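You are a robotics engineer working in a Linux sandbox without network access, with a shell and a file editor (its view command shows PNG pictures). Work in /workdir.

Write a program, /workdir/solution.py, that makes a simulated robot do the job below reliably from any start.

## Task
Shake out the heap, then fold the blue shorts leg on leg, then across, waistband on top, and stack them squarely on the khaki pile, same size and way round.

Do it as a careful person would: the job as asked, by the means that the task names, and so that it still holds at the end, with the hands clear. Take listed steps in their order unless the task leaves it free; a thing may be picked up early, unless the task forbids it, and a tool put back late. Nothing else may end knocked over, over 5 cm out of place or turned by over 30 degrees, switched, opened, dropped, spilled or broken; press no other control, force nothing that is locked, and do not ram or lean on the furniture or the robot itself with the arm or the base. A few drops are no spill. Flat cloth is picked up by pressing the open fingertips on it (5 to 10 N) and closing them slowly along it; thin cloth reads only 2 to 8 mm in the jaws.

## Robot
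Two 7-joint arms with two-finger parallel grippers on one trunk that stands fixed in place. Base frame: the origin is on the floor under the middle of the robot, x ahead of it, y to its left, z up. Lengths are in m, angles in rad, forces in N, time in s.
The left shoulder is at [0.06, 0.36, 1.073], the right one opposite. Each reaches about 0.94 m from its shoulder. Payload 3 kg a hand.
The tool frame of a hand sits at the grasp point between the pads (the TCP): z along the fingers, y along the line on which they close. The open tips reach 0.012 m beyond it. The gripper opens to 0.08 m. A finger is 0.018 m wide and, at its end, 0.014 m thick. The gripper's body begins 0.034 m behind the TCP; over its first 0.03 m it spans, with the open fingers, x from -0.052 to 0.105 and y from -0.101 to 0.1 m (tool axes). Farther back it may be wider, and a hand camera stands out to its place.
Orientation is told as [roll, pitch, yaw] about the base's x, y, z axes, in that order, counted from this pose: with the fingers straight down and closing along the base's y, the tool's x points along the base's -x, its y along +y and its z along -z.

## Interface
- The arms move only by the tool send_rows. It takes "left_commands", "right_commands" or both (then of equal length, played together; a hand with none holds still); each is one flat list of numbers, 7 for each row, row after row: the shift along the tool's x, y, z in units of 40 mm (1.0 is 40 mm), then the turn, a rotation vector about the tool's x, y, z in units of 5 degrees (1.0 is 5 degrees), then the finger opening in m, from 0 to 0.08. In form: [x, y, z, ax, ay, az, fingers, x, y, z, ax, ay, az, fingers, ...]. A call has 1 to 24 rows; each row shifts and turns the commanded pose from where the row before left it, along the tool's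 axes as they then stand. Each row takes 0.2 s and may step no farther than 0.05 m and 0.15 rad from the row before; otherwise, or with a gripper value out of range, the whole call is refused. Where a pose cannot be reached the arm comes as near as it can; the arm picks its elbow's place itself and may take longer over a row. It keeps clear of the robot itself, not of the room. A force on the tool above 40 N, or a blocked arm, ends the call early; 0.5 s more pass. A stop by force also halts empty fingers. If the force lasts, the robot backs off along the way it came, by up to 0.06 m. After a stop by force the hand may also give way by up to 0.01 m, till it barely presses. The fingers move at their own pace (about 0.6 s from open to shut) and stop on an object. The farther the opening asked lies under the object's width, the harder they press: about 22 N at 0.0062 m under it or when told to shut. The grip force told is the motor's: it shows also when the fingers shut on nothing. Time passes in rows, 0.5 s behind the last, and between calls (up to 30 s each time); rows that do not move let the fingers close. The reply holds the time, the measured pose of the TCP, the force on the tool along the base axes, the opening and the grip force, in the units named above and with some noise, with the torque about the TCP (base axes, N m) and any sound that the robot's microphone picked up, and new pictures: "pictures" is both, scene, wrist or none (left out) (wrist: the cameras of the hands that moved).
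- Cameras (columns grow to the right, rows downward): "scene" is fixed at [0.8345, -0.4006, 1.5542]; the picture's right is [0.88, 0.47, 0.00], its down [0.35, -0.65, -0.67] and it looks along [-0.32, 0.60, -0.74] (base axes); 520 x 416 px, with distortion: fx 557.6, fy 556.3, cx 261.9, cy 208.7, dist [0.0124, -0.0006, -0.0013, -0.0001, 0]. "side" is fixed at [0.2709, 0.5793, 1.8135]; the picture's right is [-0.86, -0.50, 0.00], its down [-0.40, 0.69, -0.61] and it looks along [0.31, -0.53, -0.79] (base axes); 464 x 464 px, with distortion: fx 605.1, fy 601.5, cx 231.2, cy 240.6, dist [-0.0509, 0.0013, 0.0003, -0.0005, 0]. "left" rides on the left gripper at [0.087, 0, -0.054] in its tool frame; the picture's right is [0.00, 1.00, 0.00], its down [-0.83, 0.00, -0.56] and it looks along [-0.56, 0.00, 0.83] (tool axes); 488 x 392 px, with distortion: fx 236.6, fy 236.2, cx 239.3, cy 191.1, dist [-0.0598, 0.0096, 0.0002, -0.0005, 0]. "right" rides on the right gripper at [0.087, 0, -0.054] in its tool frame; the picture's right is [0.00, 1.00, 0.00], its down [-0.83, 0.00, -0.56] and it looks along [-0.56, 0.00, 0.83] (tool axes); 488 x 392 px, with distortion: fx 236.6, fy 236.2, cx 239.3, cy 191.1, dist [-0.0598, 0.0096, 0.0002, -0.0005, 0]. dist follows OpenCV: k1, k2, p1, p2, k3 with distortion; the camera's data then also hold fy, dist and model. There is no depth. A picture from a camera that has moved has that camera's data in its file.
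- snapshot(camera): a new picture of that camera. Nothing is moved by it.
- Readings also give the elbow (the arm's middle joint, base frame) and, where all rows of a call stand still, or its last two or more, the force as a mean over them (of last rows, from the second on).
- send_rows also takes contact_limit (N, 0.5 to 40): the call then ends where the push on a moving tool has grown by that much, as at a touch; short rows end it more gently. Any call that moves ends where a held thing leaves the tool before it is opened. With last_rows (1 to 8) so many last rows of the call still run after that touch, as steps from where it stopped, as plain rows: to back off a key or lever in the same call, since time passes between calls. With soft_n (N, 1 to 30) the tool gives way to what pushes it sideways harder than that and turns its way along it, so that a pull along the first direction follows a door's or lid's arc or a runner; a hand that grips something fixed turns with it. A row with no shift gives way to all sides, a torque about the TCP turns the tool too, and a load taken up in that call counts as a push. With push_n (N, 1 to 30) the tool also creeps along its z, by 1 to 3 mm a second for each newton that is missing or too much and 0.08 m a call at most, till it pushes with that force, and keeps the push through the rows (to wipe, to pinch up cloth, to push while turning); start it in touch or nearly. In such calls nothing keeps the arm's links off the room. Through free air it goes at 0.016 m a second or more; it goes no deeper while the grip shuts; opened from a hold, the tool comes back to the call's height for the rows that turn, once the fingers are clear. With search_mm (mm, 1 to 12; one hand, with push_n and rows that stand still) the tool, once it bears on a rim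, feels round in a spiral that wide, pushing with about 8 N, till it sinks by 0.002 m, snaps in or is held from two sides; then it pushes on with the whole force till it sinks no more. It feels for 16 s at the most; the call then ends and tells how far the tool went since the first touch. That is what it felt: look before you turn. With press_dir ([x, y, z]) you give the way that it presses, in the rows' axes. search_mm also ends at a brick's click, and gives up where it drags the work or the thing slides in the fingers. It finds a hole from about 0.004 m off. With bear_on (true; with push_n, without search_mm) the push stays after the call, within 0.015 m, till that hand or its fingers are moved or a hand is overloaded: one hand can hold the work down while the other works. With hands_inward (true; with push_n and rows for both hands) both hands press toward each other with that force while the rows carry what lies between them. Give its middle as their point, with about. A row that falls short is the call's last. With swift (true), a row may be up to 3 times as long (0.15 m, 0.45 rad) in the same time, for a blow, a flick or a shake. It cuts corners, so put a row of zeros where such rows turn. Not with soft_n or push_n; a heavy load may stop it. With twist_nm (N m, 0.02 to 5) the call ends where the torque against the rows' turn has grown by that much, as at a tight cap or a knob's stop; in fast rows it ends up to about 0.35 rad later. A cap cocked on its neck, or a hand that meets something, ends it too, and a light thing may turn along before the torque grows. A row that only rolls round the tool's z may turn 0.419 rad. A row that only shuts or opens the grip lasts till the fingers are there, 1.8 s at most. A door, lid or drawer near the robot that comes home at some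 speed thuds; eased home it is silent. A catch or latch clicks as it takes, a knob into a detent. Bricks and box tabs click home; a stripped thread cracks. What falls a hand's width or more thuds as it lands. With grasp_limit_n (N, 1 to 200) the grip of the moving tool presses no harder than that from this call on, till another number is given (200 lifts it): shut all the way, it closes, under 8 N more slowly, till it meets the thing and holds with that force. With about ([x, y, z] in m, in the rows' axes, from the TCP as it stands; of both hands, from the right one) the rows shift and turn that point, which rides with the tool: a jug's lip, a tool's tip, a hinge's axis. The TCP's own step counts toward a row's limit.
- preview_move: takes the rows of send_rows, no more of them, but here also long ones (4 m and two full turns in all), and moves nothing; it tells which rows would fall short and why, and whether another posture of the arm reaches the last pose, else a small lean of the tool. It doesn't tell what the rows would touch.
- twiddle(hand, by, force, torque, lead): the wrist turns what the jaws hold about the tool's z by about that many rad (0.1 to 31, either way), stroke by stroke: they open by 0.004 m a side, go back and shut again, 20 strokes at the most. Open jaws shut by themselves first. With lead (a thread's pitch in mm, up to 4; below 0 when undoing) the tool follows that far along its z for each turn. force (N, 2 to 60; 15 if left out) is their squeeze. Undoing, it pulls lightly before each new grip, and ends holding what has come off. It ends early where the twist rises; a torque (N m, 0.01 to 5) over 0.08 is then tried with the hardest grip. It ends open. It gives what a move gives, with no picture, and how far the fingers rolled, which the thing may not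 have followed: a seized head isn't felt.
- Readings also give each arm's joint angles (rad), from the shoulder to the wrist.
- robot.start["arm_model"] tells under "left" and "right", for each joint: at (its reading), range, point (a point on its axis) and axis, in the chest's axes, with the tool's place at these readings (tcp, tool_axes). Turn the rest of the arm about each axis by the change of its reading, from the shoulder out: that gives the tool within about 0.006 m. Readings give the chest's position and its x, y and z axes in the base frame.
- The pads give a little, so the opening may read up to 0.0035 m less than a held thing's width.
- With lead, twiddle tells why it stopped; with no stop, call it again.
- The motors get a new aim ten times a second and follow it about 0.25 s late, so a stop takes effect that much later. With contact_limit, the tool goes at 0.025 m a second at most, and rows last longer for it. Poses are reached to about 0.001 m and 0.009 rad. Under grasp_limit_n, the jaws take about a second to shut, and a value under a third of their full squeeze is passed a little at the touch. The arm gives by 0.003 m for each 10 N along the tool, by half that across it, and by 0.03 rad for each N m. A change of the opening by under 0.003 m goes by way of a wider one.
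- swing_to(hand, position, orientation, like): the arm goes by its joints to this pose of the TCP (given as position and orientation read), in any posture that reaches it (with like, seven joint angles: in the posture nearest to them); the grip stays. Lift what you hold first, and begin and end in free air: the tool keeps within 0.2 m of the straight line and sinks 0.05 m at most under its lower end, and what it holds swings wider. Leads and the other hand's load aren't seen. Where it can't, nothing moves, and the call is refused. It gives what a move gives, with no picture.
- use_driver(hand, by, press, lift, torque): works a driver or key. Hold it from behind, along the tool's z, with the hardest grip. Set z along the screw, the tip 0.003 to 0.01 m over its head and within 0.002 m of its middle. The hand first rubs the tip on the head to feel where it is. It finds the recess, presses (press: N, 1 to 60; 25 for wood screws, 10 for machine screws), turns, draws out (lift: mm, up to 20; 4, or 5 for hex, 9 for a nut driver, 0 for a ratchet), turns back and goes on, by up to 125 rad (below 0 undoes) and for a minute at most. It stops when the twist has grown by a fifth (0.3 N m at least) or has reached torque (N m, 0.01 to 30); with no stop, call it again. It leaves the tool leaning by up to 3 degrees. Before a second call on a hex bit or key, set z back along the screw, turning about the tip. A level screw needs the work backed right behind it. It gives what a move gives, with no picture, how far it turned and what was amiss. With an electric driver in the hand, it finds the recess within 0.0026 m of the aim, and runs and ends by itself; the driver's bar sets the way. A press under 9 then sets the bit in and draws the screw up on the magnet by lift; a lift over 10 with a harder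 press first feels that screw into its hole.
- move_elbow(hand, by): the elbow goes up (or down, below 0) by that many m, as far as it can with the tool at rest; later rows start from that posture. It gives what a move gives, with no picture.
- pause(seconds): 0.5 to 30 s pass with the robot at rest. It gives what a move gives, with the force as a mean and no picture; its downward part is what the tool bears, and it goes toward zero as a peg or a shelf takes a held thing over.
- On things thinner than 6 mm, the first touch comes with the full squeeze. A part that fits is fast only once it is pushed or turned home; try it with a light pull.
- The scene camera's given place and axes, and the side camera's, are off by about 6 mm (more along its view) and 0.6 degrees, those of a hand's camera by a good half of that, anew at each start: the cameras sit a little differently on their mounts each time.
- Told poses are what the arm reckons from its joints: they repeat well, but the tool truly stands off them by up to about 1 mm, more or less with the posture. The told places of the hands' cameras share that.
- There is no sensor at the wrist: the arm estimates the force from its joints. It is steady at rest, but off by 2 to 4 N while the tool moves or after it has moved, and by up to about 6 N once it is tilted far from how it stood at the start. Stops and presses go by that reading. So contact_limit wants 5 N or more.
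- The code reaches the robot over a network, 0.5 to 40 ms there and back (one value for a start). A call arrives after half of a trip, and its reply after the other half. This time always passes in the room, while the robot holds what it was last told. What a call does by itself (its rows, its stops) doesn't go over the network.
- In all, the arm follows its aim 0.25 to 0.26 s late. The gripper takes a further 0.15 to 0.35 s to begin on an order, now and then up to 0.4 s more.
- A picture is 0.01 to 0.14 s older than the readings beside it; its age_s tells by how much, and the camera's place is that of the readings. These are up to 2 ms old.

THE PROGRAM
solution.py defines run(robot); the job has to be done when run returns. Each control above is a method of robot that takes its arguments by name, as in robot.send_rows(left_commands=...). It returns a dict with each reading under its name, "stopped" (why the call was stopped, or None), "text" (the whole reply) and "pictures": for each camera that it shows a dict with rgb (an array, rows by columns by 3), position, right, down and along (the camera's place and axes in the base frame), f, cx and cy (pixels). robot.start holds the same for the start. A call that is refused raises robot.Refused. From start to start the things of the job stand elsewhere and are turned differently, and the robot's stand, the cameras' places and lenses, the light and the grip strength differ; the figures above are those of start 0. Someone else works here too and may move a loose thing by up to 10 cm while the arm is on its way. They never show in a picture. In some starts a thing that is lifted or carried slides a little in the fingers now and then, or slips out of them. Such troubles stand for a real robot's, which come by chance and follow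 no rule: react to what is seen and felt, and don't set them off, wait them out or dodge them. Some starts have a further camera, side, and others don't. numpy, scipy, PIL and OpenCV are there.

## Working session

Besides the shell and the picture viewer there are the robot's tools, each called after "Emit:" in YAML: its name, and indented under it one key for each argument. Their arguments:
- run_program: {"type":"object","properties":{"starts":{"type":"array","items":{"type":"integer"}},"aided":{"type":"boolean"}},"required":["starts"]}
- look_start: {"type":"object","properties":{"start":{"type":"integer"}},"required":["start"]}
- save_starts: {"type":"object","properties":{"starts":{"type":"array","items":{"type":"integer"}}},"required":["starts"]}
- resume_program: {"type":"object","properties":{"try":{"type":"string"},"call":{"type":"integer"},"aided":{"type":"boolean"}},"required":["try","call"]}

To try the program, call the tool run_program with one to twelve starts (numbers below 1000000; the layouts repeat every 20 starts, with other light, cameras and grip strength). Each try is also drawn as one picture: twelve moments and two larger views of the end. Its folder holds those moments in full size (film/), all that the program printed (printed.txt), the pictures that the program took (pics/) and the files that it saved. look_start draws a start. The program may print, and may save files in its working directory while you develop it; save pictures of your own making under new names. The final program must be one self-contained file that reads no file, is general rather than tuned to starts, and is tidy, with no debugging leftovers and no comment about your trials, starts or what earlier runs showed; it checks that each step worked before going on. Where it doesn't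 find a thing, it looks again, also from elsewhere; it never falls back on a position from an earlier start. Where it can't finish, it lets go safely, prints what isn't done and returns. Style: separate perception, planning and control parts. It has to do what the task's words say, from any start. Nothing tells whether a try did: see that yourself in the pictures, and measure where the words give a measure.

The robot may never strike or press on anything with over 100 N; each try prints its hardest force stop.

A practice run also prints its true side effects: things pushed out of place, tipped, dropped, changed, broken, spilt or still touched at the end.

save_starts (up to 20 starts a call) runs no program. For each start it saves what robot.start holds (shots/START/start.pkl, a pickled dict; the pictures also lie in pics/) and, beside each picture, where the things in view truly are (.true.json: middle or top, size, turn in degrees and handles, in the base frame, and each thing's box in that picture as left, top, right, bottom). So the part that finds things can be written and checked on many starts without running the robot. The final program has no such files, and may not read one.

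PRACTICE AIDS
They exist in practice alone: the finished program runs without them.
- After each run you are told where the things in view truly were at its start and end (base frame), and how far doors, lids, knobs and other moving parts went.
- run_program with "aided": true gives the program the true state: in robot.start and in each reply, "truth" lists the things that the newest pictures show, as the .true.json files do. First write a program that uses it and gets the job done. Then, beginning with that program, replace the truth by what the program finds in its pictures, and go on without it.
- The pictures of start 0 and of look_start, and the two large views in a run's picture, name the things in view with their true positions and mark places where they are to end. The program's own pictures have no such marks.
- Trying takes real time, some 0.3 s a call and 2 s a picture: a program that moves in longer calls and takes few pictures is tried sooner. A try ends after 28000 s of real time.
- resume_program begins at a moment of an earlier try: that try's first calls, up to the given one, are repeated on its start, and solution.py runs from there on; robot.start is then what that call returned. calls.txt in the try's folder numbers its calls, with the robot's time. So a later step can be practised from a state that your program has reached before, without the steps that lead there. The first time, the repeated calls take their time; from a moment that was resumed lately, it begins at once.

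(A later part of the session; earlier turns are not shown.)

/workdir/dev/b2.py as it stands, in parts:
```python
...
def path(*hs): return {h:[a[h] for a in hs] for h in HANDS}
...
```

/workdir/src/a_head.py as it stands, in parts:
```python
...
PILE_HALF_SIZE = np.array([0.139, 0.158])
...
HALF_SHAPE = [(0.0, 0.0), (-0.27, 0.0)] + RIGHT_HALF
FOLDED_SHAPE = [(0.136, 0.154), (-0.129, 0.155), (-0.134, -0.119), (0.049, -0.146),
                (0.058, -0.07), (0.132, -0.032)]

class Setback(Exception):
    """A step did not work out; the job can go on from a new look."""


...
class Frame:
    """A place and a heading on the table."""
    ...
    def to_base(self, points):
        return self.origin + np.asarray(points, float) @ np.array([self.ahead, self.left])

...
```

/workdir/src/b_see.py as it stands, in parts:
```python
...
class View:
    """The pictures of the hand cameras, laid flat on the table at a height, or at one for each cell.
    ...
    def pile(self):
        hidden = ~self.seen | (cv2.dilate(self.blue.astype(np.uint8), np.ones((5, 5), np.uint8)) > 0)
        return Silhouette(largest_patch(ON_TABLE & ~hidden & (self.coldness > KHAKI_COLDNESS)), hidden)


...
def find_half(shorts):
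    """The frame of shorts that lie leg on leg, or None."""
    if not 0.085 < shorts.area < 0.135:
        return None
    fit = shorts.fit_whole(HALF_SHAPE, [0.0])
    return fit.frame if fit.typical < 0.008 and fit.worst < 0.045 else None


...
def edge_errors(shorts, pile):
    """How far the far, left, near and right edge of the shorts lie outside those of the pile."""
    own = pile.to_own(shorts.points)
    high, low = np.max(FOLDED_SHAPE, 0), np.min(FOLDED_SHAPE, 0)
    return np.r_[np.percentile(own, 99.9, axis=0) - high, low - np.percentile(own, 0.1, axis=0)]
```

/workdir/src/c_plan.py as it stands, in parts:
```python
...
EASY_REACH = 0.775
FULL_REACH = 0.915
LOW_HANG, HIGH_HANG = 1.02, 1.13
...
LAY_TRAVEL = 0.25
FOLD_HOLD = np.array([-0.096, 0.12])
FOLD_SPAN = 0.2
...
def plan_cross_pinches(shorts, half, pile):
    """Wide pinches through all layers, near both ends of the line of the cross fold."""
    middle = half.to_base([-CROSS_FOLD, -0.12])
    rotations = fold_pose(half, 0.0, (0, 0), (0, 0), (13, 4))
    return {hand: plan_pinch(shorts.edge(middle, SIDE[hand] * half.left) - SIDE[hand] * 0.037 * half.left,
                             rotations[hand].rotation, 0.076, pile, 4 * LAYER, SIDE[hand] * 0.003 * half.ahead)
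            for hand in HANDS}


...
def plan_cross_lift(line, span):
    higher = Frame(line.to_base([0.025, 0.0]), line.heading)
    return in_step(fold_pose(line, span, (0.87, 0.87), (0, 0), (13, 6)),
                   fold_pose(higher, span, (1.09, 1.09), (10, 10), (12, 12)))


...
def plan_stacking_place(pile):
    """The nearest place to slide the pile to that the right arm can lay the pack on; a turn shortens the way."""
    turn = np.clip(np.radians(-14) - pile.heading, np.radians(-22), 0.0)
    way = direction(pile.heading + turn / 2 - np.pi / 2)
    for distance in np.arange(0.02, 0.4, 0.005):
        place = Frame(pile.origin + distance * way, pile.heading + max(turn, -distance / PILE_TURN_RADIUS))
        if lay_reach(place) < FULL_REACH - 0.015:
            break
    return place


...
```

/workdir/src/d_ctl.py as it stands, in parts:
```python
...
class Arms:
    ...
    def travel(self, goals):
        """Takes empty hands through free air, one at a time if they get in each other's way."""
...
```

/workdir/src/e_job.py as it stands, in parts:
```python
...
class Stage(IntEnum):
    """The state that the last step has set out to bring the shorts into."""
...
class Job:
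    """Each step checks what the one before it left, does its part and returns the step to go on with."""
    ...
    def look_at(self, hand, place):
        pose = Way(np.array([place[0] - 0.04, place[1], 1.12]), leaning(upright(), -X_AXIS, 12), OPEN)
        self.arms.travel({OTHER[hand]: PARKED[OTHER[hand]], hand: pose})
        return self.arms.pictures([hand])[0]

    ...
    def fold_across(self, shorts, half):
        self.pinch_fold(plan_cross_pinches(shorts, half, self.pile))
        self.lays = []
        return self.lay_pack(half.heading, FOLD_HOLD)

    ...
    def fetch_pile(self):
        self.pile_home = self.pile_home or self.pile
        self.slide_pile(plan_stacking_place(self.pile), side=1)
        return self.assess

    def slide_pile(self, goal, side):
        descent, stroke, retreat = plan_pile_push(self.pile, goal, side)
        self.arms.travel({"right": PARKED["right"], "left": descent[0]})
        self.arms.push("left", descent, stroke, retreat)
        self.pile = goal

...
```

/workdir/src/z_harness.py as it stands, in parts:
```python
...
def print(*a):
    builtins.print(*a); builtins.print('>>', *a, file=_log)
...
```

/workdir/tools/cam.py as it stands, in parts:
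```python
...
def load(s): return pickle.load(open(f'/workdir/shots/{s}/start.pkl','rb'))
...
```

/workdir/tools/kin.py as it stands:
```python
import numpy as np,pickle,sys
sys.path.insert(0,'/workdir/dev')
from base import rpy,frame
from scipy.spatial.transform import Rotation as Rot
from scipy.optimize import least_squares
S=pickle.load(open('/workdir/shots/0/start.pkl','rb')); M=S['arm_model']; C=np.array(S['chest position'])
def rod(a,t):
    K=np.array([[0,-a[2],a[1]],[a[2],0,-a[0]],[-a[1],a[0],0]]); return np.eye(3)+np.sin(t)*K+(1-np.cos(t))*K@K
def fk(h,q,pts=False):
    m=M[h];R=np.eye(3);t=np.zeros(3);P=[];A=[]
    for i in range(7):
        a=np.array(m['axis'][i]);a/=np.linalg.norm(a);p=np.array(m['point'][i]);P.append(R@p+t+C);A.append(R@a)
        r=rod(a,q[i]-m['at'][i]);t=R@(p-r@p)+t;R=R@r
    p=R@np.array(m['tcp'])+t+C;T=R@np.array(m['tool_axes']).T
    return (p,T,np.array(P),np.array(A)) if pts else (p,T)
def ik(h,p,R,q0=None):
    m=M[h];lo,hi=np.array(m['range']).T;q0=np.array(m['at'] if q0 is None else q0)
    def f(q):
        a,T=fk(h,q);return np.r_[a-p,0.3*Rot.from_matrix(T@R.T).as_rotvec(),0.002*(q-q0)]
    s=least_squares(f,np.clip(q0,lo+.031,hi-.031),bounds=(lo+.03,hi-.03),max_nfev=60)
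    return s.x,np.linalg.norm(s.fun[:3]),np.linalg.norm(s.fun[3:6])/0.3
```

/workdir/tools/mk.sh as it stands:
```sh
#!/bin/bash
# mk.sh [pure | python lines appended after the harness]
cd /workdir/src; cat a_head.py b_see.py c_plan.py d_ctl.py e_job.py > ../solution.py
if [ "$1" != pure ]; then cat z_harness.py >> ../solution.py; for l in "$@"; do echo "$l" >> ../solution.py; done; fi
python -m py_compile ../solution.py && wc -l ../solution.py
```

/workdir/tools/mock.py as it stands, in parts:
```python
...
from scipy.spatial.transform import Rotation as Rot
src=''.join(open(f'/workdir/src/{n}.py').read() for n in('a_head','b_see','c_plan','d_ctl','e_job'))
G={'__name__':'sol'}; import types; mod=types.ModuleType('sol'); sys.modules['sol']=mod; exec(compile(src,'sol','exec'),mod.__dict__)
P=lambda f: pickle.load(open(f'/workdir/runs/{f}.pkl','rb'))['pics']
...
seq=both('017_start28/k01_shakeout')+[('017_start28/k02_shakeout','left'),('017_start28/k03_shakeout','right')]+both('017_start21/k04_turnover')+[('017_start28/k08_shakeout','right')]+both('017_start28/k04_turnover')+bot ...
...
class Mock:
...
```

View /workdir/view/a.png

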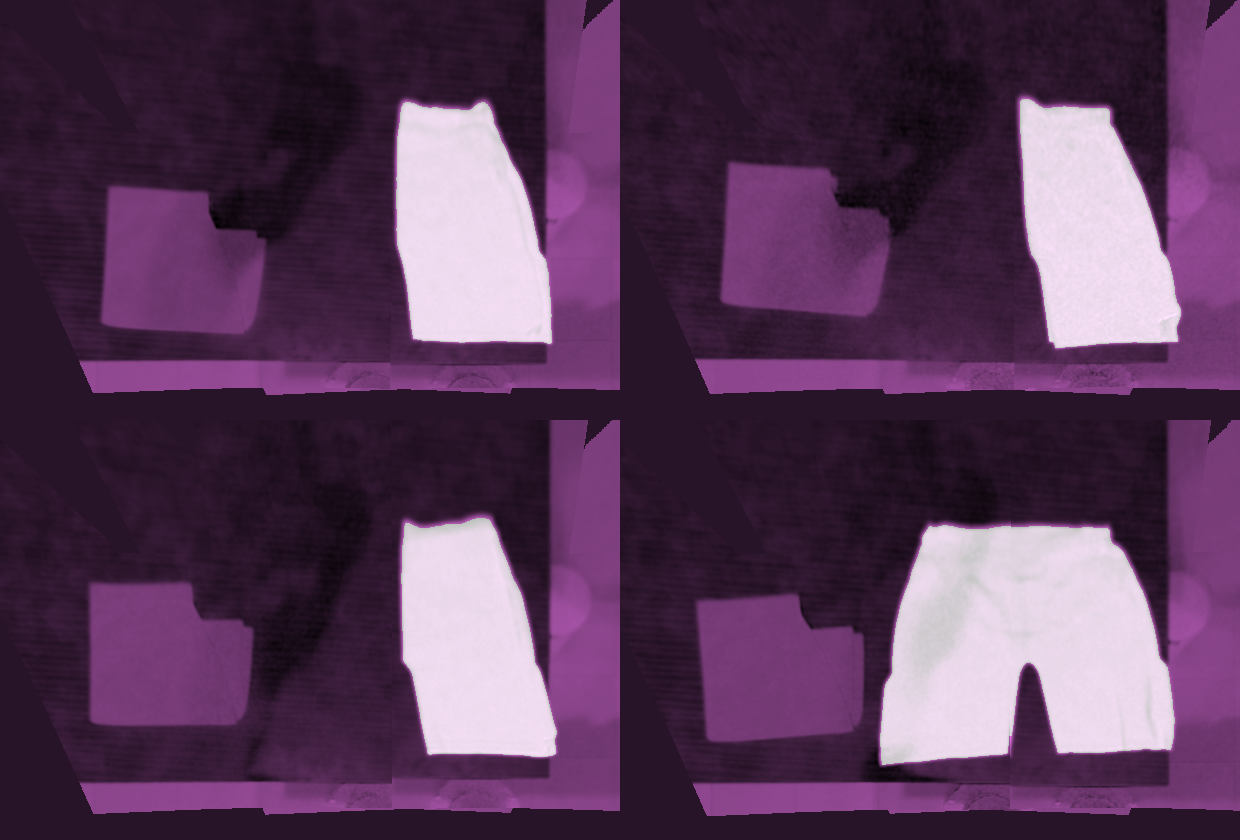

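```bash
cd /workdir; cat > tools/ed.py <<'E'
def sub(path, old, new, count=1):
    t=open(path).read(); assert old in t, (path, old[:60]); open(path,'w').write(t.replace(old,new,count))
def between(path, a, b, new):
    t=open(path).read(); i=t.index(a); j=t.index(b,i) if b else len(t); open(path,'w').write(t[:i]+new+t[j:])
A,B,C,D,E=[f'/workdir/src/{n}.py' for n in('a_head','b_see','c_plan','d_ctl','e_job')]
E
python - <<'X'
import sys; sys.path.insert(0,'tools')
from ed import *
between(A,'FOLDED_SHAPE =','\n\nclass Setback','''FOLDED_SHAPE = [(0.128, 0.151), (-0.137, 0.152), (-0.142, -0.122), (0.041, -0.149),
                (0.050, -0.073), (0.124, -0.035)]
''')
between(B,'    high, low = np.max',None,'''    return np.r_[np.percentile(own, 99.9, axis=0), -np.percentile(own, 0.1, axis=0)] - np.tile(PILE_HALF_SIZE, 2)


''')
sub(C,'[-0.096, 0.12]','[-0.103, 0.117]')
sub(C,'np.radians(-22), 0.0)','np.radians(-28), 0.0)')
sub(C,'(0, 0), (0, 0), (13, 4))','(0, 0), (0, 0), (6, 11))',2)
sub(C,'(0, 0), (13, 6))','(0, 0), (8, 11))')
sub(C,'    for distance in np.arange(0.02, 0.4, 0.005):','    for distance in np.arange(0.02, 0.4, 0.005):')
X
cat > tools/mock2.py <<'E'
import sys; sys.path.insert(0,'/workdir/tools')
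src=open('/workdir/tools/mock.py').read().rsplit('mod.run',1)[0]; exec(src)
s=mod
for o,h in (((0.55,0.6),15),((0.49,0.55),-12),((0.49,0.6),10)):
    print('=====',o,h)
    job=s.Job(Mock()); job.pile=s.Frame(np.array(o),np.radians(h)); job.arms.travel(s.SURVEY)
    job.fetch_pile(); print('PLACE',job.pile.origin.round(3),np.degrees(job.pile.heading).round(),job.pile.to_base([[-.139,-.158],[.139,-.158]]).round(2).tolist())
    job.arms.travel(s.SURVEY)
    sh=s.View(list(P('018_start33/k07_assessHALF').values())).shorts
    job.fold_across(sh,s.find_half(sh))
    seq[:]=[('018_start33/k08_stack','left')]; job.look_at('left',job.pile.origin)
    job.slide_pile(job.pile_home,-1)
E
python tools/mock2.py
```

```text
===== (0.55, 0.6) 15
1  l5 [0.44 0.33 1.17] g0.080 r5 [ 0.44 -0.02  1.17] g0.080 []
2  l7 [0.499 0.79  0.906] g0.080 r7 [ 0.42 -0.25  1.1 ] g0.080 []
3  l3 [0.499 0.79  0.806] g0.080 []
4  l1 [0.499 0.79  0.766] g0.080 ['contact_limit']
5  l18 [0.591 0.568 0.766] g0.080 []
6  l4 [0.599 0.602 0.886] g0.080 []
PLACE [0.553 0.405] -13.0 [[0.38, 0.28], [0.65, 0.22]]
7  l9 [0.44 0.33 1.17] g0.080 r9 [ 0.44 -0.02  1.17] g0.080 []
8  l7 [0.506 0.141 1.   ] g0.080 r7 [ 0.51  -0.139  1.   ] g0.080 []
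9  l6 [0.536 0.101 0.768] g0.076 r6 [ 0.54  -0.099  0.768] g0.076 []
10  l8 [0.539 0.101 0.768] g0.000 r8 [ 0.537 -0.099  0.768] g0.000 ['push_n']
11  l8 [0.558 0.102 1.093] g0.000 r8 [ 0.562 -0.099  1.093] g0.000 []
12  l11 [0.723 0.486 1.085] g0.000 r11 [0.678 0.291 1.085] g0.000 []
13  l13 [0.479 0.542 0.821] g0.000 r13 [0.434 0.347 0.821] g0.000 []
14  l5 [0.468 0.545 0.929] g0.080 r5 [0.423 0.35  0.929] g0.080 []
15  l9 [0.513 0.405 1.123] g0.080 r9 [ 0.42  -0.251  1.103] g0.080 []
   snap left 018_start33/k08_stack left
16  l9 [0.508 0.208 0.912] g0.080 r9 [ 0.42  -0.251  1.103] g0.080 []
17  l3 [0.508 0.208 0.812] g0.080 []
18  l1 [0.508 0.208 0.772] g0.080 ['contact_limit']
19  l18 [0.595 0.434 0.772] g0.080 []
20  l4 [0.604 0.4   0.892] g0.080 []
===== (0.49, 0.55) -12
1  l5 [0.44 0.33 1.17] g0.080 r5 [ 0.44 -0.02  1.17] g0.080 []
2  l7 [0.531 0.743 0.906] g0.080 r7 [ 0.42 -0.25  1.1 ] g0.080 []
3  l3 [0.531 0.743 0.806] g0.080 []
4  l1 [0.531 0.743 0.766] g0.080 ['contact_limit']
5  l10 [0.514 0.639 0.766] g0.080 []
6  l4 [0.522 0.673 0.886] g0.080 []
PLACE [0.473 0.477] -14.0 [[0.3, 0.36], [0.57, 0.29]]
7  l9 [0.44 0.33 1.17] g0.080 r9 [ 0.44 -0.02  1.17] g0.080 []
8  l7 [0.506 0.141 1.   ] g0.080 r7 [ 0.51  -0.139  1.   ] g0.080 []
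9  l6 [0.536 0.101 0.768] g0.076 r6 [ 0.54  -0.099  0.768] g0.076 []
10  l8 [0.539 0.101 0.768] g0.000 r8 [ 0.537 -0.099  0.768] g0.000 ['push_n']
11  l8 [0.558 0.102 1.093] g0.000 r8 [ 0.562 -0.099  1.093] g0.000 []
12  l12 [0.644 0.555 1.085] g0.000 r12 [0.596 0.36  1.085] g0.000 !!0.004 [ 1.25  1.26 -0.83  0.47 -0.07  0.96 -0.26] []
13  l13 [0.401 0.616 0.821] g0.000 r13 [0.353 0.421 0.821] g0.000 []
14  l5 [0.39  0.619 0.929] g0.080 r5 [0.342 0.424 0.929] g0.080 []
15  r3 [0.377 0.207 0.963] g0.080 []
swing right [ 0.06 -0.48  0.08  2.42  0.04  1.19  0.11]
16  l9 [0.433 0.477 1.123] g0.080 r9 [ 0.42 -0.25  1.1 ] g0.080 []
   snap left 018_start33/k08_stack left
17  l9 [0.424 0.281 0.912] g0.080 r9 [ 0.42 -0.25  1.1 ] g0.080 []
18  l3 [0.424 0.281 0.812] g0.080 []
19  l1 [0.424 0.281 0.772] g0.080 ['contact_limit']
20  l10 [0.454 0.381 0.772] g0.080 []
21  l4 [0.447 0.347 0.892] g0.080 []
===== (0.49, 0.6) 10
1  l5 [0.44 0.33 1.17] g0.080 r5 [ 0.44 -0.02  1.17] g0.080 []
2  l7 [0.456 0.794 0.906] g0.080 r7 [ 0.42 -0.25  1.1 ] g0.080 []
3  l3 [0.456 0.794 0.806] g0.080 []
4  l1 [0.456 0.794 0.766] g0.080 ['contact_limit']
5  l10 [0.524 0.628 0.766] g0.080 []
6  l4 [0.532 0.662 0.886] g0.080 []
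PLACE [0.485 0.465] -13.0 [[0.31, 0.34], [0.58, 0.28]]
7  l9 [0.44 0.33 1.17] g0.080 r9 [ 0.44 -0.02  1.17] g0.080 []
8  l7 [0.506 0.141 1.   ] g0.080 r7 [ 0.51  -0.139  1.   ] g0.080 []
9  l6 [0.536 0.101 0.768] g0.076 r6 [ 0.54  -0.099  0.768] g0.076 []
10  l8 [0.539 0.101 0.768] g0.000 r8 [ 0.537 -0.099  0.768] g0.000 ['push_n']
11  l8 [0.558 0.102 1.093] g0.000 r8 [ 0.562 -0.099  1.093] g0.000 []
12  l12 [0.655 0.545 1.085] g0.000 r12 [0.609 0.35  1.085] g0.000 []
13  l13 [0.412 0.603 0.821] g0.000 r13 [0.366 0.408 0.821] g0.000 []
14  l5 [0.401 0.606 0.929] g0.080 r5 [0.354 0.411 0.929] g0.080 []
15  r3 [0.386 0.197 0.963] g0.080 []
swing right [ 0.06 -0.48  0.08  2.42  0.04  1.19  0.11]
16  l9 [0.445 0.465 1.123] g0.080 r9 [ 0.42 -0.25  1.1 ] g0.080 []
   snap left 018_start33/k08_stack left
17  l9 [0.438 0.268 0.912] g0.080 r9 [ 0.42 -0.25  1.1 ] g0.080 []
18  l3 [0.438 0.268 0.812] g0.080 []
19  l1 [0.438 0.268 0.772] g0.080 ['contact_limit']
20  l10 [0.52  0.43  0.772] g0.080 []
21  l4 [0.526 0.396 0.892] g0.080 []
```

```bash
cd /workdir; sed -i 's/^FULL_REACH = 0.915/FULL_REACH = 0.912/; s/FULL_REACH - 0.015/FULL_REACH - 0.017/' src/c_plan.py; cat > dev/half.py <<'E'
def _RESUME(job): job.stage = Stage.HALF
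def _STOP(name, job): return name in ('pick_up', 'move_aside') or job.arms.reading['clock'] > 260
E
tools/mk.sh "$(cat dev/half.py)"
```

```text
1227 ../solution.py
```

Emit:
resume_program:
  try: "018_start33"
  call: 57
  aided: true

```text
start 33: the program ran to its end; ended at 216 s after 36 calls; force stops 2, the hardest at 40 N; side effects: none; picture: runs/020_start33/film.png
truly, at the start (base frame, m): blue work shorts middle [0.557, 0.116, 0.781], its own corners (two of the hem, then the upper outer ends) [[0.603, 0.096, 0.752], [0.589, 0.225, 0.751], [0.473, 0.235, 0.755], [0.457, 0.079, 0.752]], the middle of its top edge [0.53, 0.192, 0.751], 19% lying open; folded khaki shorts middle [0.546, 0.587, 0.774], turned -85.0 degrees; folded khaki shorts middle [0.539, 0.588, 0.758], turned -87.0 degrees
truly, at the end (base frame, m): blue work shorts middle [0.52, 0.607, 0.793], its own corners (two of the hem, then the upper outer ends) [[0.642, 0.465, 0.789], [0.592, 0.489, 0.783], [0.676, 0.6, 0.812], [0.668, 0.594, 0.8]], the middle of its top edge [0.632, 0.771, 0.793], 30% lying open; folded khaki shorts middle [0.534, 0.584, 0.774], turned -75.0 degrees; folded khaki shorts middle [0.532, 0.572, 0.758], turned -79.0 degrees
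step fetch_pile 149
step fold_across 163
step check_stack 183
Far, left, near and right edge beyond the pile's, in mm: [ 10.   3.  -7. -15.]
step return_pile 186
Setback: stopped in row 9 (left hand): the force on the tool passed its limit at 40 N (the readings are from after the stop); the commanded pose is now the measured one.
step return_pile 193
Setback: stopped in row 12 (left hand): the force on the tool passed its limit at 40 N (the readings are from after the stop); the commanded pose is now the measured one.
step return_pile 201
step return_pile 214
Done: the shorts lie folded on the khaki pile.
```

```bash
cd /workdir; grep -v '^   q' runs/020_start33/log.txt | cut -c1-210; python - <<'E'
import pickle,glob,cv2,numpy as np
ims=[]
for f in sorted(glob.glob('/workdir/runs/020_start33/k*.pkl')):
    d=pickle.load(open(f,'rb')); print(f[-22:],d['khaki'],d['truth']['corners'])
    ims.append(cv2.resize((255*(d['pics']['left']['rgb'][...,::-1]/255.)**0.75).astype(np.uint8),None,fx=1.7,fy=1.7))
cv2.imwrite('/workdir/view/a.png',np.vstack([np.hstack(ims[:2]),np.hstack(ims[2:4])]))
E
```

```text
   T [[0.339, -0.166, 0.757], [0.372, -0.134, 0.77], [0.791, -0.041, 0.78], [0.799, -0.042, 0.77]] neck [0.804, 0.136, 0.76] open 0.47 top 0.791
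STEP assess after call 0 t 148.0
#1 send 3r real 1 t 149.1 L[0.4413, 0.3295, 1.1701] g0.08 F[-1.3, -1.9, 0.2] R[0.4403, -0.0213, 1.1699] g0.08 F[-0.8, -2.9, 0.2]
KEEP 1 assessHALF after call 3
STEP fetch_pile after call 3 t 149.1
#4 send 7r real 4 t 151.8 L[0.5251, 0.7791, 0.9042] g0.08 F[-1.3, -1.5, -1.6] R[0.4195, -0.25, 1.1001] g0.08 F[-0.3, 0.3, 1.2]
#5 send 3r real 2 t 152.9 L[0.5251, 0.7782, 0.8045] g0.08 F[0.8, -1.8, 0.3] R[0.4192, -0.2508, 1.1004] g0.08 F[0.0, -2.2, -1.2]
#6 send 1r real 3 t 155.0 L[0.5245, 0.7784, 0.7649] g0.08 F[-1.2, -2.3, -1.1] R[0.4194, -0.2504, 1.1004] g0.08 F[-0.5, -2.3, 1.0]
#7 send 18r real 11 t 159.1 L[0.5708, 0.5807, 0.7649] g0.0798 F[0.0, 1.3, -0.9] R[0.4194, -0.2504, 1.1004] g0.08 F[0.3, -0.2, -0.1]
#8 send 4r real 2 t 160.4 L[0.5797, 0.6148, 0.8848] g0.08 F[-0.7, -2.5, -1.0] R[0.4196, -0.2503, 1.1003] g0.08 F[-2.0, -1.7, 0.6]
STEP assess after call 8 t 160.4
#9 send 9r real 4 t 162.9 L[0.4408, 0.3297, 1.1707] g0.08 F[-0.3, -3.3, 1.0] R[0.4396, -0.021, 1.1701] g0.08 F[-0.9, -2.3, -0.2]
KEEP 2 assessHALF after call 11
STEP fold_across after call 11 t 162.9
#12 send 7r real 4 t 165.2 L[0.5061, 0.1398, 1.001] g0.08 F[-1.2, -1.7, -0.8] R[0.5097, -0.1405, 1.001] g0.08 F[-0.9, -1.9, -0.4]
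#13 send 6r real 10 t 166.9 L[0.5347, 0.0997, 0.7693] g0.076 F[-0.7, -1.4, 0.7] R[0.5398, -0.1006, 0.7694] g0.076 F[-1.5, -0.7, 1.2]
   T [[0.339, -0.165, 0.758], [0.372, -0.133, 0.77], [0.791, -0.041, 0.78], [0.799, -0.043, 0.77]] neck [0.804, 0.136, 0.76] open 0.47 top 0.791
#14 send 8r real 84 t 171.8 L[0.5394, 0.0989, 0.768] g0.008 F[0.1, -3.5, 9.9] R[0.5394, -0.0998, 0.7685] g0.0099 F[2.0, -2.0, 8.5]
   T [[0.365, -0.167, 0.758], [0.396, -0.13, 0.77], [0.766, -0.047, 0.78], [0.774, -0.049, 0.77]] neck [0.783, 0.132, 0.762] open 0.42 top 0.794
#15 send 8r real 41 t 174.1 L[0.5613, 0.0999, 1.0885] g0.0066 F[0.3, -2.8, -3.2] R[0.5623, -0.0995, 1.088] g0.0094 F[0.4, -1.6, 0.4]
   T [[0.594, -0.155, 0.895], [0.519, -0.121, 0.924], [0.62, -0.045, 0.849], [0.607, -0.04, 0.847]] neck [0.633, 0.124, 0.842] open 0.11 top 1.106
#16 send 11r real 55 t 177.1 L[0.7076, 0.4941, 1.0782] g0.0064 F[-1.6, -3.2, -2.5] R[0.6646, 0.2996, 1.0804] g0.0093 F[-2.1, 1.3, -1.7]
   T [[0.68, 0.242, 0.89], [0.627, 0.275, 0.92], [0.7, 0.338, 0.848], [0.684, 0.351, 0.84]] neck [0.738, 0.509, 0.828] open 0.08 top 1.093
#17 send 13r real 48 t 180.7 L[0.4604, 0.542, 0.8173] g0.0064 F[0.5, -2.7, -1.5] R[0.4184, 0.3459, 0.8165] g0.0093 F[-1.4, -0.3, -2.2]
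   T [[0.581, 0.249, 0.789], [0.551, 0.298, 0.783], [0.672, 0.355, 0.813], [0.661, 0.356, 0.804]] neck [0.711, 0.528, 0.796] open 0.29 top 0.833
#18 send 5r real 14 t 183.1 L[0.449, 0.5447, 0.9247] g0.08 F[-0.3, -1.8, 0.1] R[0.4073, 0.3484, 0.9252] g0.08 F[0.0, -0.5, -1.4]
   T [[0.581, 0.25, 0.789], [0.551, 0.298, 0.783], [0.673, 0.355, 0.813], [0.662, 0.356, 0.804]] neck [0.711, 0.529, 0.795] open 0.3 top 0.819
STEP check_stack after call 18 t 183.1
#19 send 9r real 3 t 185.7 L[0.5012, 0.4079, 1.1187] g0.08 F[-1.7, -0.9, 0.8] R[0.4185, -0.2518, 1.098] g0.08 F[0.9, -1.2, 0.2]
KEEP 3 checkstack after call 20
>> Far, left, near and right edge beyond the pile's, in mm: [ 10.   3.  -7. -15.]
STEP return_pile after call 20 t 185.7
#21 send 7r real 3 t 187.9 L[0.5002, 0.2082, 0.9074] g0.08 F[-1.7, -2.5, -1.7] R[0.4185, -0.252, 1.0981] g0.08 F[-2.2, -3.1, -0.4]
#22 send 3r real 1 t 189.0 L[0.4994, 0.2083, 0.8082] g0.08 F[-0.5, -4.0, 0.5] R[0.4181, -0.252, 1.0982] g0.08 F[-0.2, -1.5, 0.3]
#23 send 1r real 3 t 191.2 L[0.4988, 0.2086, 0.7674] g0.08 F[-0.1, -2.7, 0.4] R[0.4185, -0.252, 1.0981] g0.08 F[-0.7, -0.6, -0.4]
#24 send 18r real 16 t 193.4 L[0.5307, 0.2877, 0.7744] g0.08 F[-1.3, -2.8, 0.3] R[0.4186, -0.2518, 1.098] g0.08 F[-2.4, -0.1, -0.2]
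    | stopped in row 9 (left hand): the force on the tool passed its limit at 40 N (the readings are from after the stop); the commanded pose is now the measured one
   T [[0.604, 0.304, 0.79], [0.569, 0.349, 0.783], [0.685, 0.418, 0.813], [0.673, 0.419, 0.804]] neck [0.703, 0.596, 0.795] open 0.3 top 0.818
>> Setback: stopped in row 9 (left hand): the force on the tool passed its limit at 40 N (the readings are from after the stop); the commanded pose is now the measured one.
STEP return_pile after call 24 t 193.4
#25 send 3r real 12 t 194.5 L[0.5013, 0.2084, 0.9083] g0.08 F[-0.3, -2.7, 0.1] R[0.4186, -0.2518, 1.098] g0.08 F[-0.9, -0.8, -0.7]
   T [[0.609, 0.308, 0.788], [0.571, 0.347, 0.783], [0.687, 0.423, 0.812], [0.678, 0.42, 0.8]] neck [0.704, 0.599, 0.793] open 0.3 top 0.819
#26 send 3r real 5 t 195.8 L[0.5011, 0.2074, 0.8082] g0.08 F[0.9, -3.1, 0.2] R[0.4187, -0.252, 1.098] g0.08 F[0.2, -0.9, -0.6]
#27 send 1r real 5 t 197.9 L[0.5004, 0.2072, 0.7691] g0.08 F[-0.9, -2.9, 0.6] R[0.4185, -0.252, 1.0981] g0.08 F[1.1, -0.1, -2.3]
#28 send 18r real 16 t 200.8 L[0.5442, 0.3206, 0.7762] g0.0798 F[-0.1, -1.3, 0.5] R[0.4188, -0.252, 1.098] g0.08 F[1.3, -1.1, 0.6]
    | stopped in row 12 (left hand): the force on the tool passed its limit at 40 N (the readings are from after the stop); the commanded pose is now the measured one
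   T [[0.625, 0.347, 0.789], [0.583, 0.383, 0.783], [0.691, 0.47, 0.812], [0.682, 0.466, 0.8]] neck [0.689, 0.647, 0.793] open 0.3 top 0.819
>> Setback: stopped in row 12 (left hand): the force on the tool passed its limit at 40 N (the readings are from after the stop); the commanded pose is now the measured one.
STEP return_pile after call 28 t 200.8
#29 send 3r real 8 t 202.6 L[0.5013, 0.2076, 0.9093] g0.08 F[0.6, -3.5, 0.5] R[0.4185, -0.2517, 1.0981] g0.08 F[-1.5, -1.9, 2.0]
   T [[0.625, 0.347, 0.789], [0.583, 0.383, 0.783], [0.691, 0.47, 0.812], [0.682, 0.467, 0.8]] neck [0.689, 0.647, 0.793] open 0.3 top 0.819
#30 send 3r real 2 t 203.7 L[0.5014, 0.2078, 0.8093] g0.08 F[-0.5, -2.2, 1.3] R[0.4189, -0.2511, 1.0983] g0.08 F[1.7, -1.8, 0.9]
#31 send 1r real 4 t 205.8 L[0.5008, 0.2079, 0.7695] g0.08 F[-0.7, -2.7, -0.6] R[0.4191, -0.2511, 1.0982] g0.08 F[-1.1, 0.1, -1.4]
#32 send 18r real 13 t 210.1 L[0.5618, 0.4109, 0.7707] g0.08 F[1.8, -5.2, 1.0] R[0.4192, -0.2511, 1.0982] g0.08 F[1.9, -1.6, -0.4]
   T [[0.642, 0.465, 0.789], [0.592, 0.489, 0.783], [0.676, 0.6, 0.812], [0.668, 0.594, 0.8]] neck [0.632, 0.771, 0.793] open 0.3 top 0.819
#33 send 4r real 4 t 211.4 L[0.5648, 0.3769, 0.889] g0.08 F[-0.1, -2.8, 0.7] R[0.4193, -0.251, 1.0981] g0.08 F[0.1, 0.7, -0.7]
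#34 send 7r real 3 t 214.1 L[0.5069, 0.5827, 1.1204] g0.08 F[-0.8, -2.1, -0.4] R[0.4188, -0.2523, 1.0985] g0.08 F[0.7, -0.4, -0.3]
KEEP 4 returnpile after call 35
STEP return_pile after call 35 t 214.1
#36 send 3r real 2 t 216.1 L[0.4225, 0.5176, 1.101] g0.08 F[-0.9, -2.4, -1.1] R[0.4195, -0.2522, 1.0983] g0.08 F[0.3, -1.4, -0.8]
>> Done: the shorts lie folded on the khaki pile.
t33/k01_assessHALF.pkl None [[0.343, 0.095, 0.752], [0.339, -0.166, 0.757], [0.806, -0.039, 0.764], [0.804, 0.136, 0.76]]
t33/k02_assessHALF.pkl {'name': 'folded khaki shorts', 'centre': [0.54, 0.41, 0.774], 'size': [0.317, 0.278, 0.016], 'yaw': -101.0, 'tilt': 0, 'foot_top_z': [0.766, 0.782]} [[0.343, 0.095, 0.752], [0.339, -0.166, 0.757], [0.806, -0.039, 0.764], [0.804, 0.136, 0.76]]
t33/k03_checkstack.pkl {'name': 'folded khaki shorts', 'centre': [0.54, 0.41, 0.774], 'size': [0.317, 0.278, 0.016], 'yaw': -101.0, 'tilt': 0, 'foot_top_z': [0.766, 0.782]} [[0.406, 0.316, 0.811], [0.581, 0.25, 0.789], [0.711, 0.529, 0.795], [0.459, 0.586, 0.804]]
t33/k04_returnpile.pkl {'name': 'folded khaki shorts', 'centre': [0.534, 0.584, 0.774], 'size': [0.317, 0.278, 0.016], 'yaw': -75.0, 'tilt': 0, 'foot_top_z': [0.766, 0.782]} [[0.381, 0.71, 0.803], [0.454, 0.443, 0.813], [0.642, 0.465, 0.789], [0.632, 0.771, 0.793]]
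```

View /workdir/view/a.png

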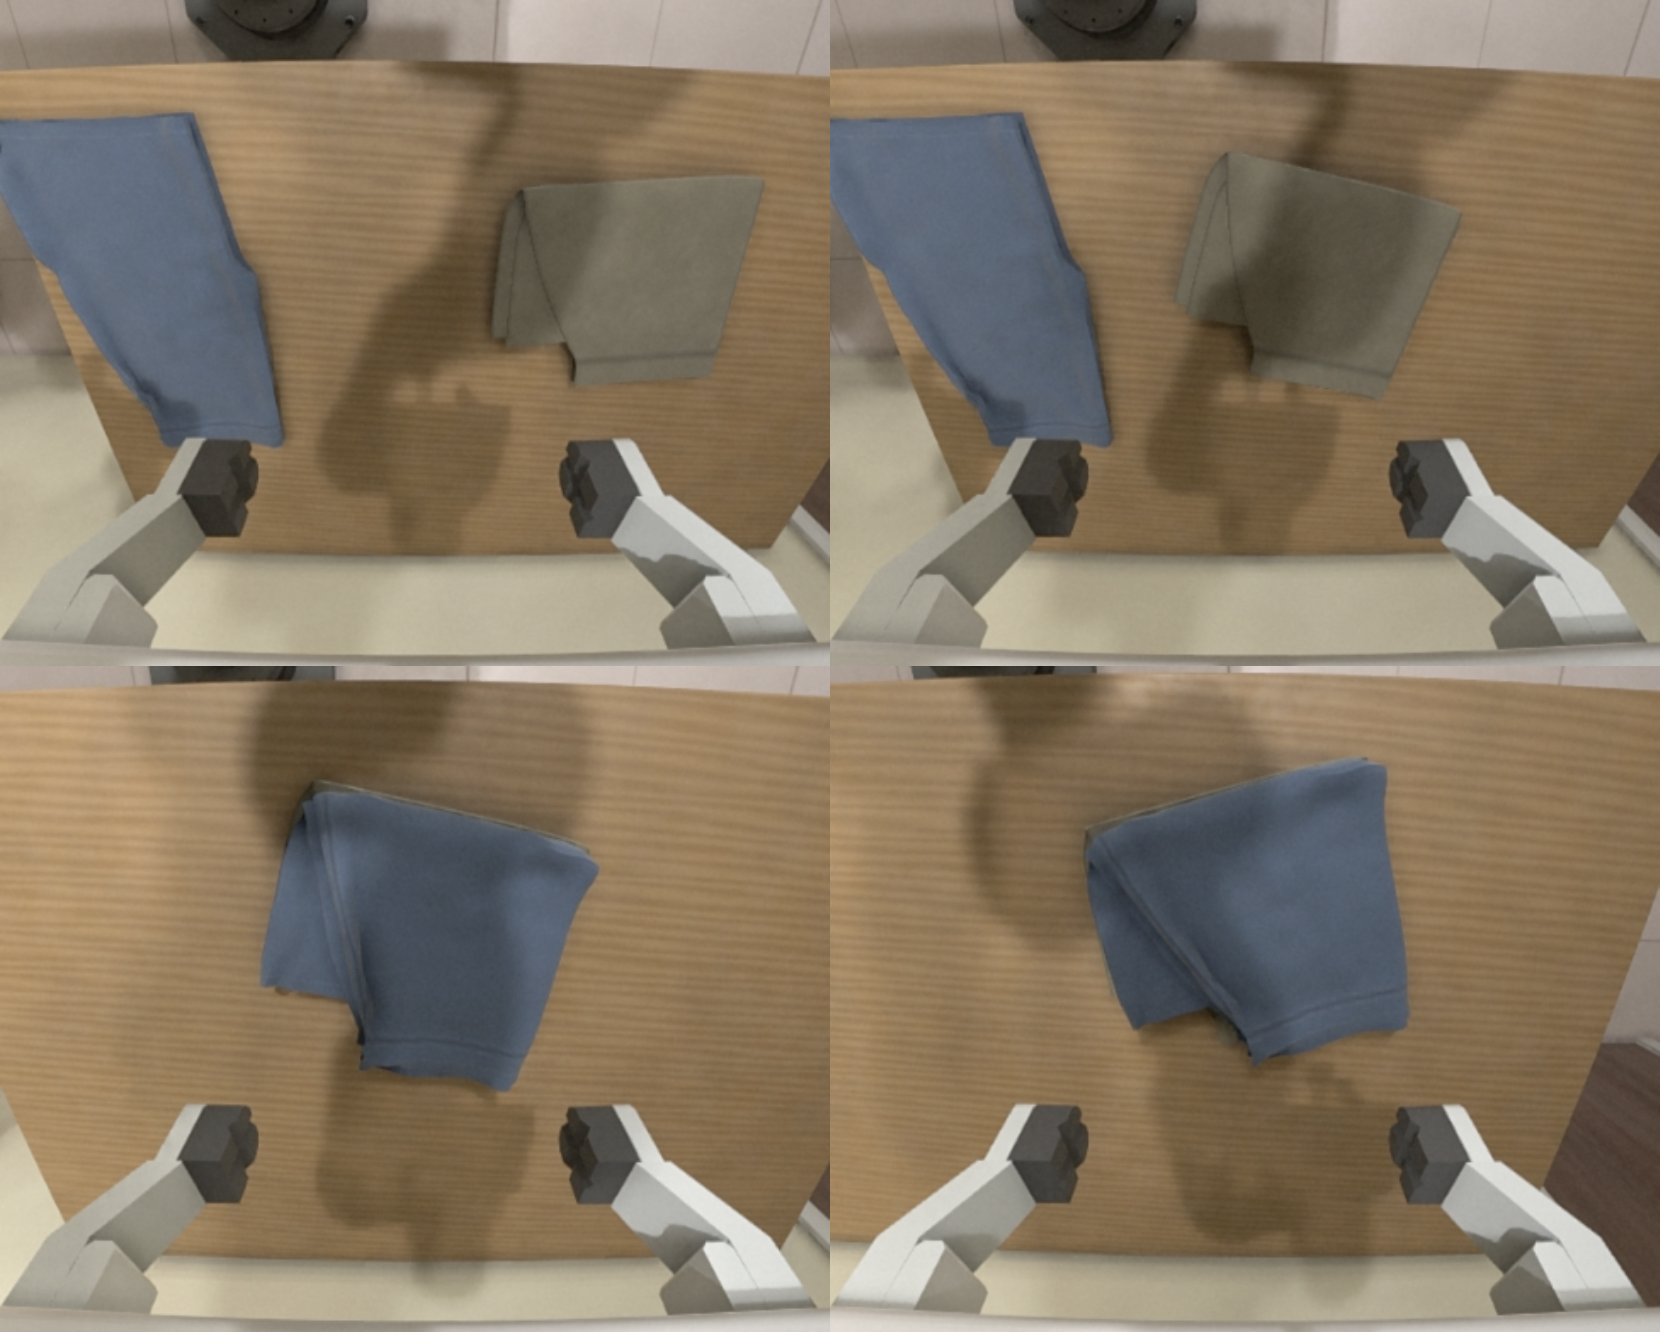

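View /workdir/runs/020_start33/film.png

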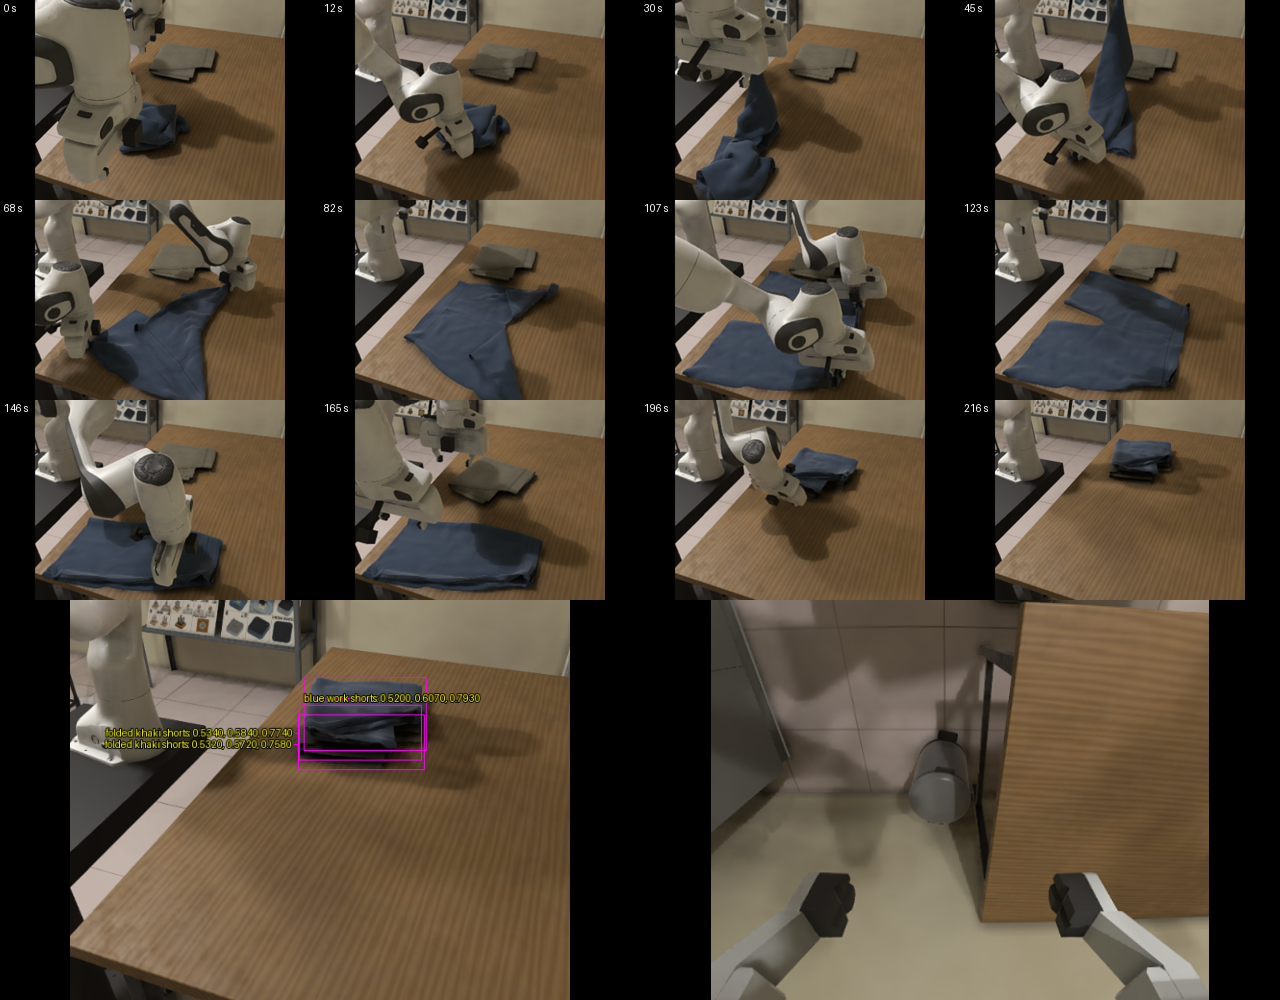

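```bash
cd /workdir; ls; wc -l src/*; cat tools/mk.sh; cat tools/ed.py; cat dev/stop1.py; cat dev/half.py
```

```text
__pycache__
dev
log.txt
pics
runs
shots
solution.py
src
src_018
start0
tools
view
  122 src/a_head.py
  231 src/b_see.py
  288 src/c_plan.py
  197 src/d_ctl.py
  331 src/e_job.py
   56 src/z_harness.py
 1225 total
#!/bin/bash
# mk.sh [pure | python lines appended after the harness]
cd /workdir/src; cat a_head.py b_see.py c_plan.py d_ctl.py e_job.py > ../solution.py
if [ "$1" != pure ]; then cat z_harness.py >> ../solution.py; for l in "$@"; do echo "$l" >> ../solution.py; done; fi
python -m py_compile ../solution.py && wc -l ../solution.py
def sub(path, old, new, count=1):
    t=open(path).read(); assert old in t, (path, old[:60]); open(path,'w').write(t.replace(old,new,count))
def between(path, a, b, new):
    t=open(path).read(); i=t.index(a); j=t.index(b,i) if b else len(t); open(path,'w').write(t[:i]+new+t[j:])
A,B,C,D,E=[f'/workdir/src/{n}.py' for n in('a_head','b_see','c_plan','d_ctl','e_job')]
def _STOP(name, job):
    t = job.arms.reading['clock']
    if name == 'check_stack': _state['stacked'] = True
    if name in ('pick_up', 'spread_by_waistband', 'spread_by_hems') and _state.get('stacked'): return True
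    return t > dict(pick_up=230, shake_out=250, spread_by_hems=290, spread_by_waistband=330, fold_legs=370, fold_across=400).get(name, 480)
def _RESUME(job): job.stage = Stage.HALF
def _STOP(name, job): return name in ('pick_up', 'move_aside') or job.arms.reading['clock'] > 260
```

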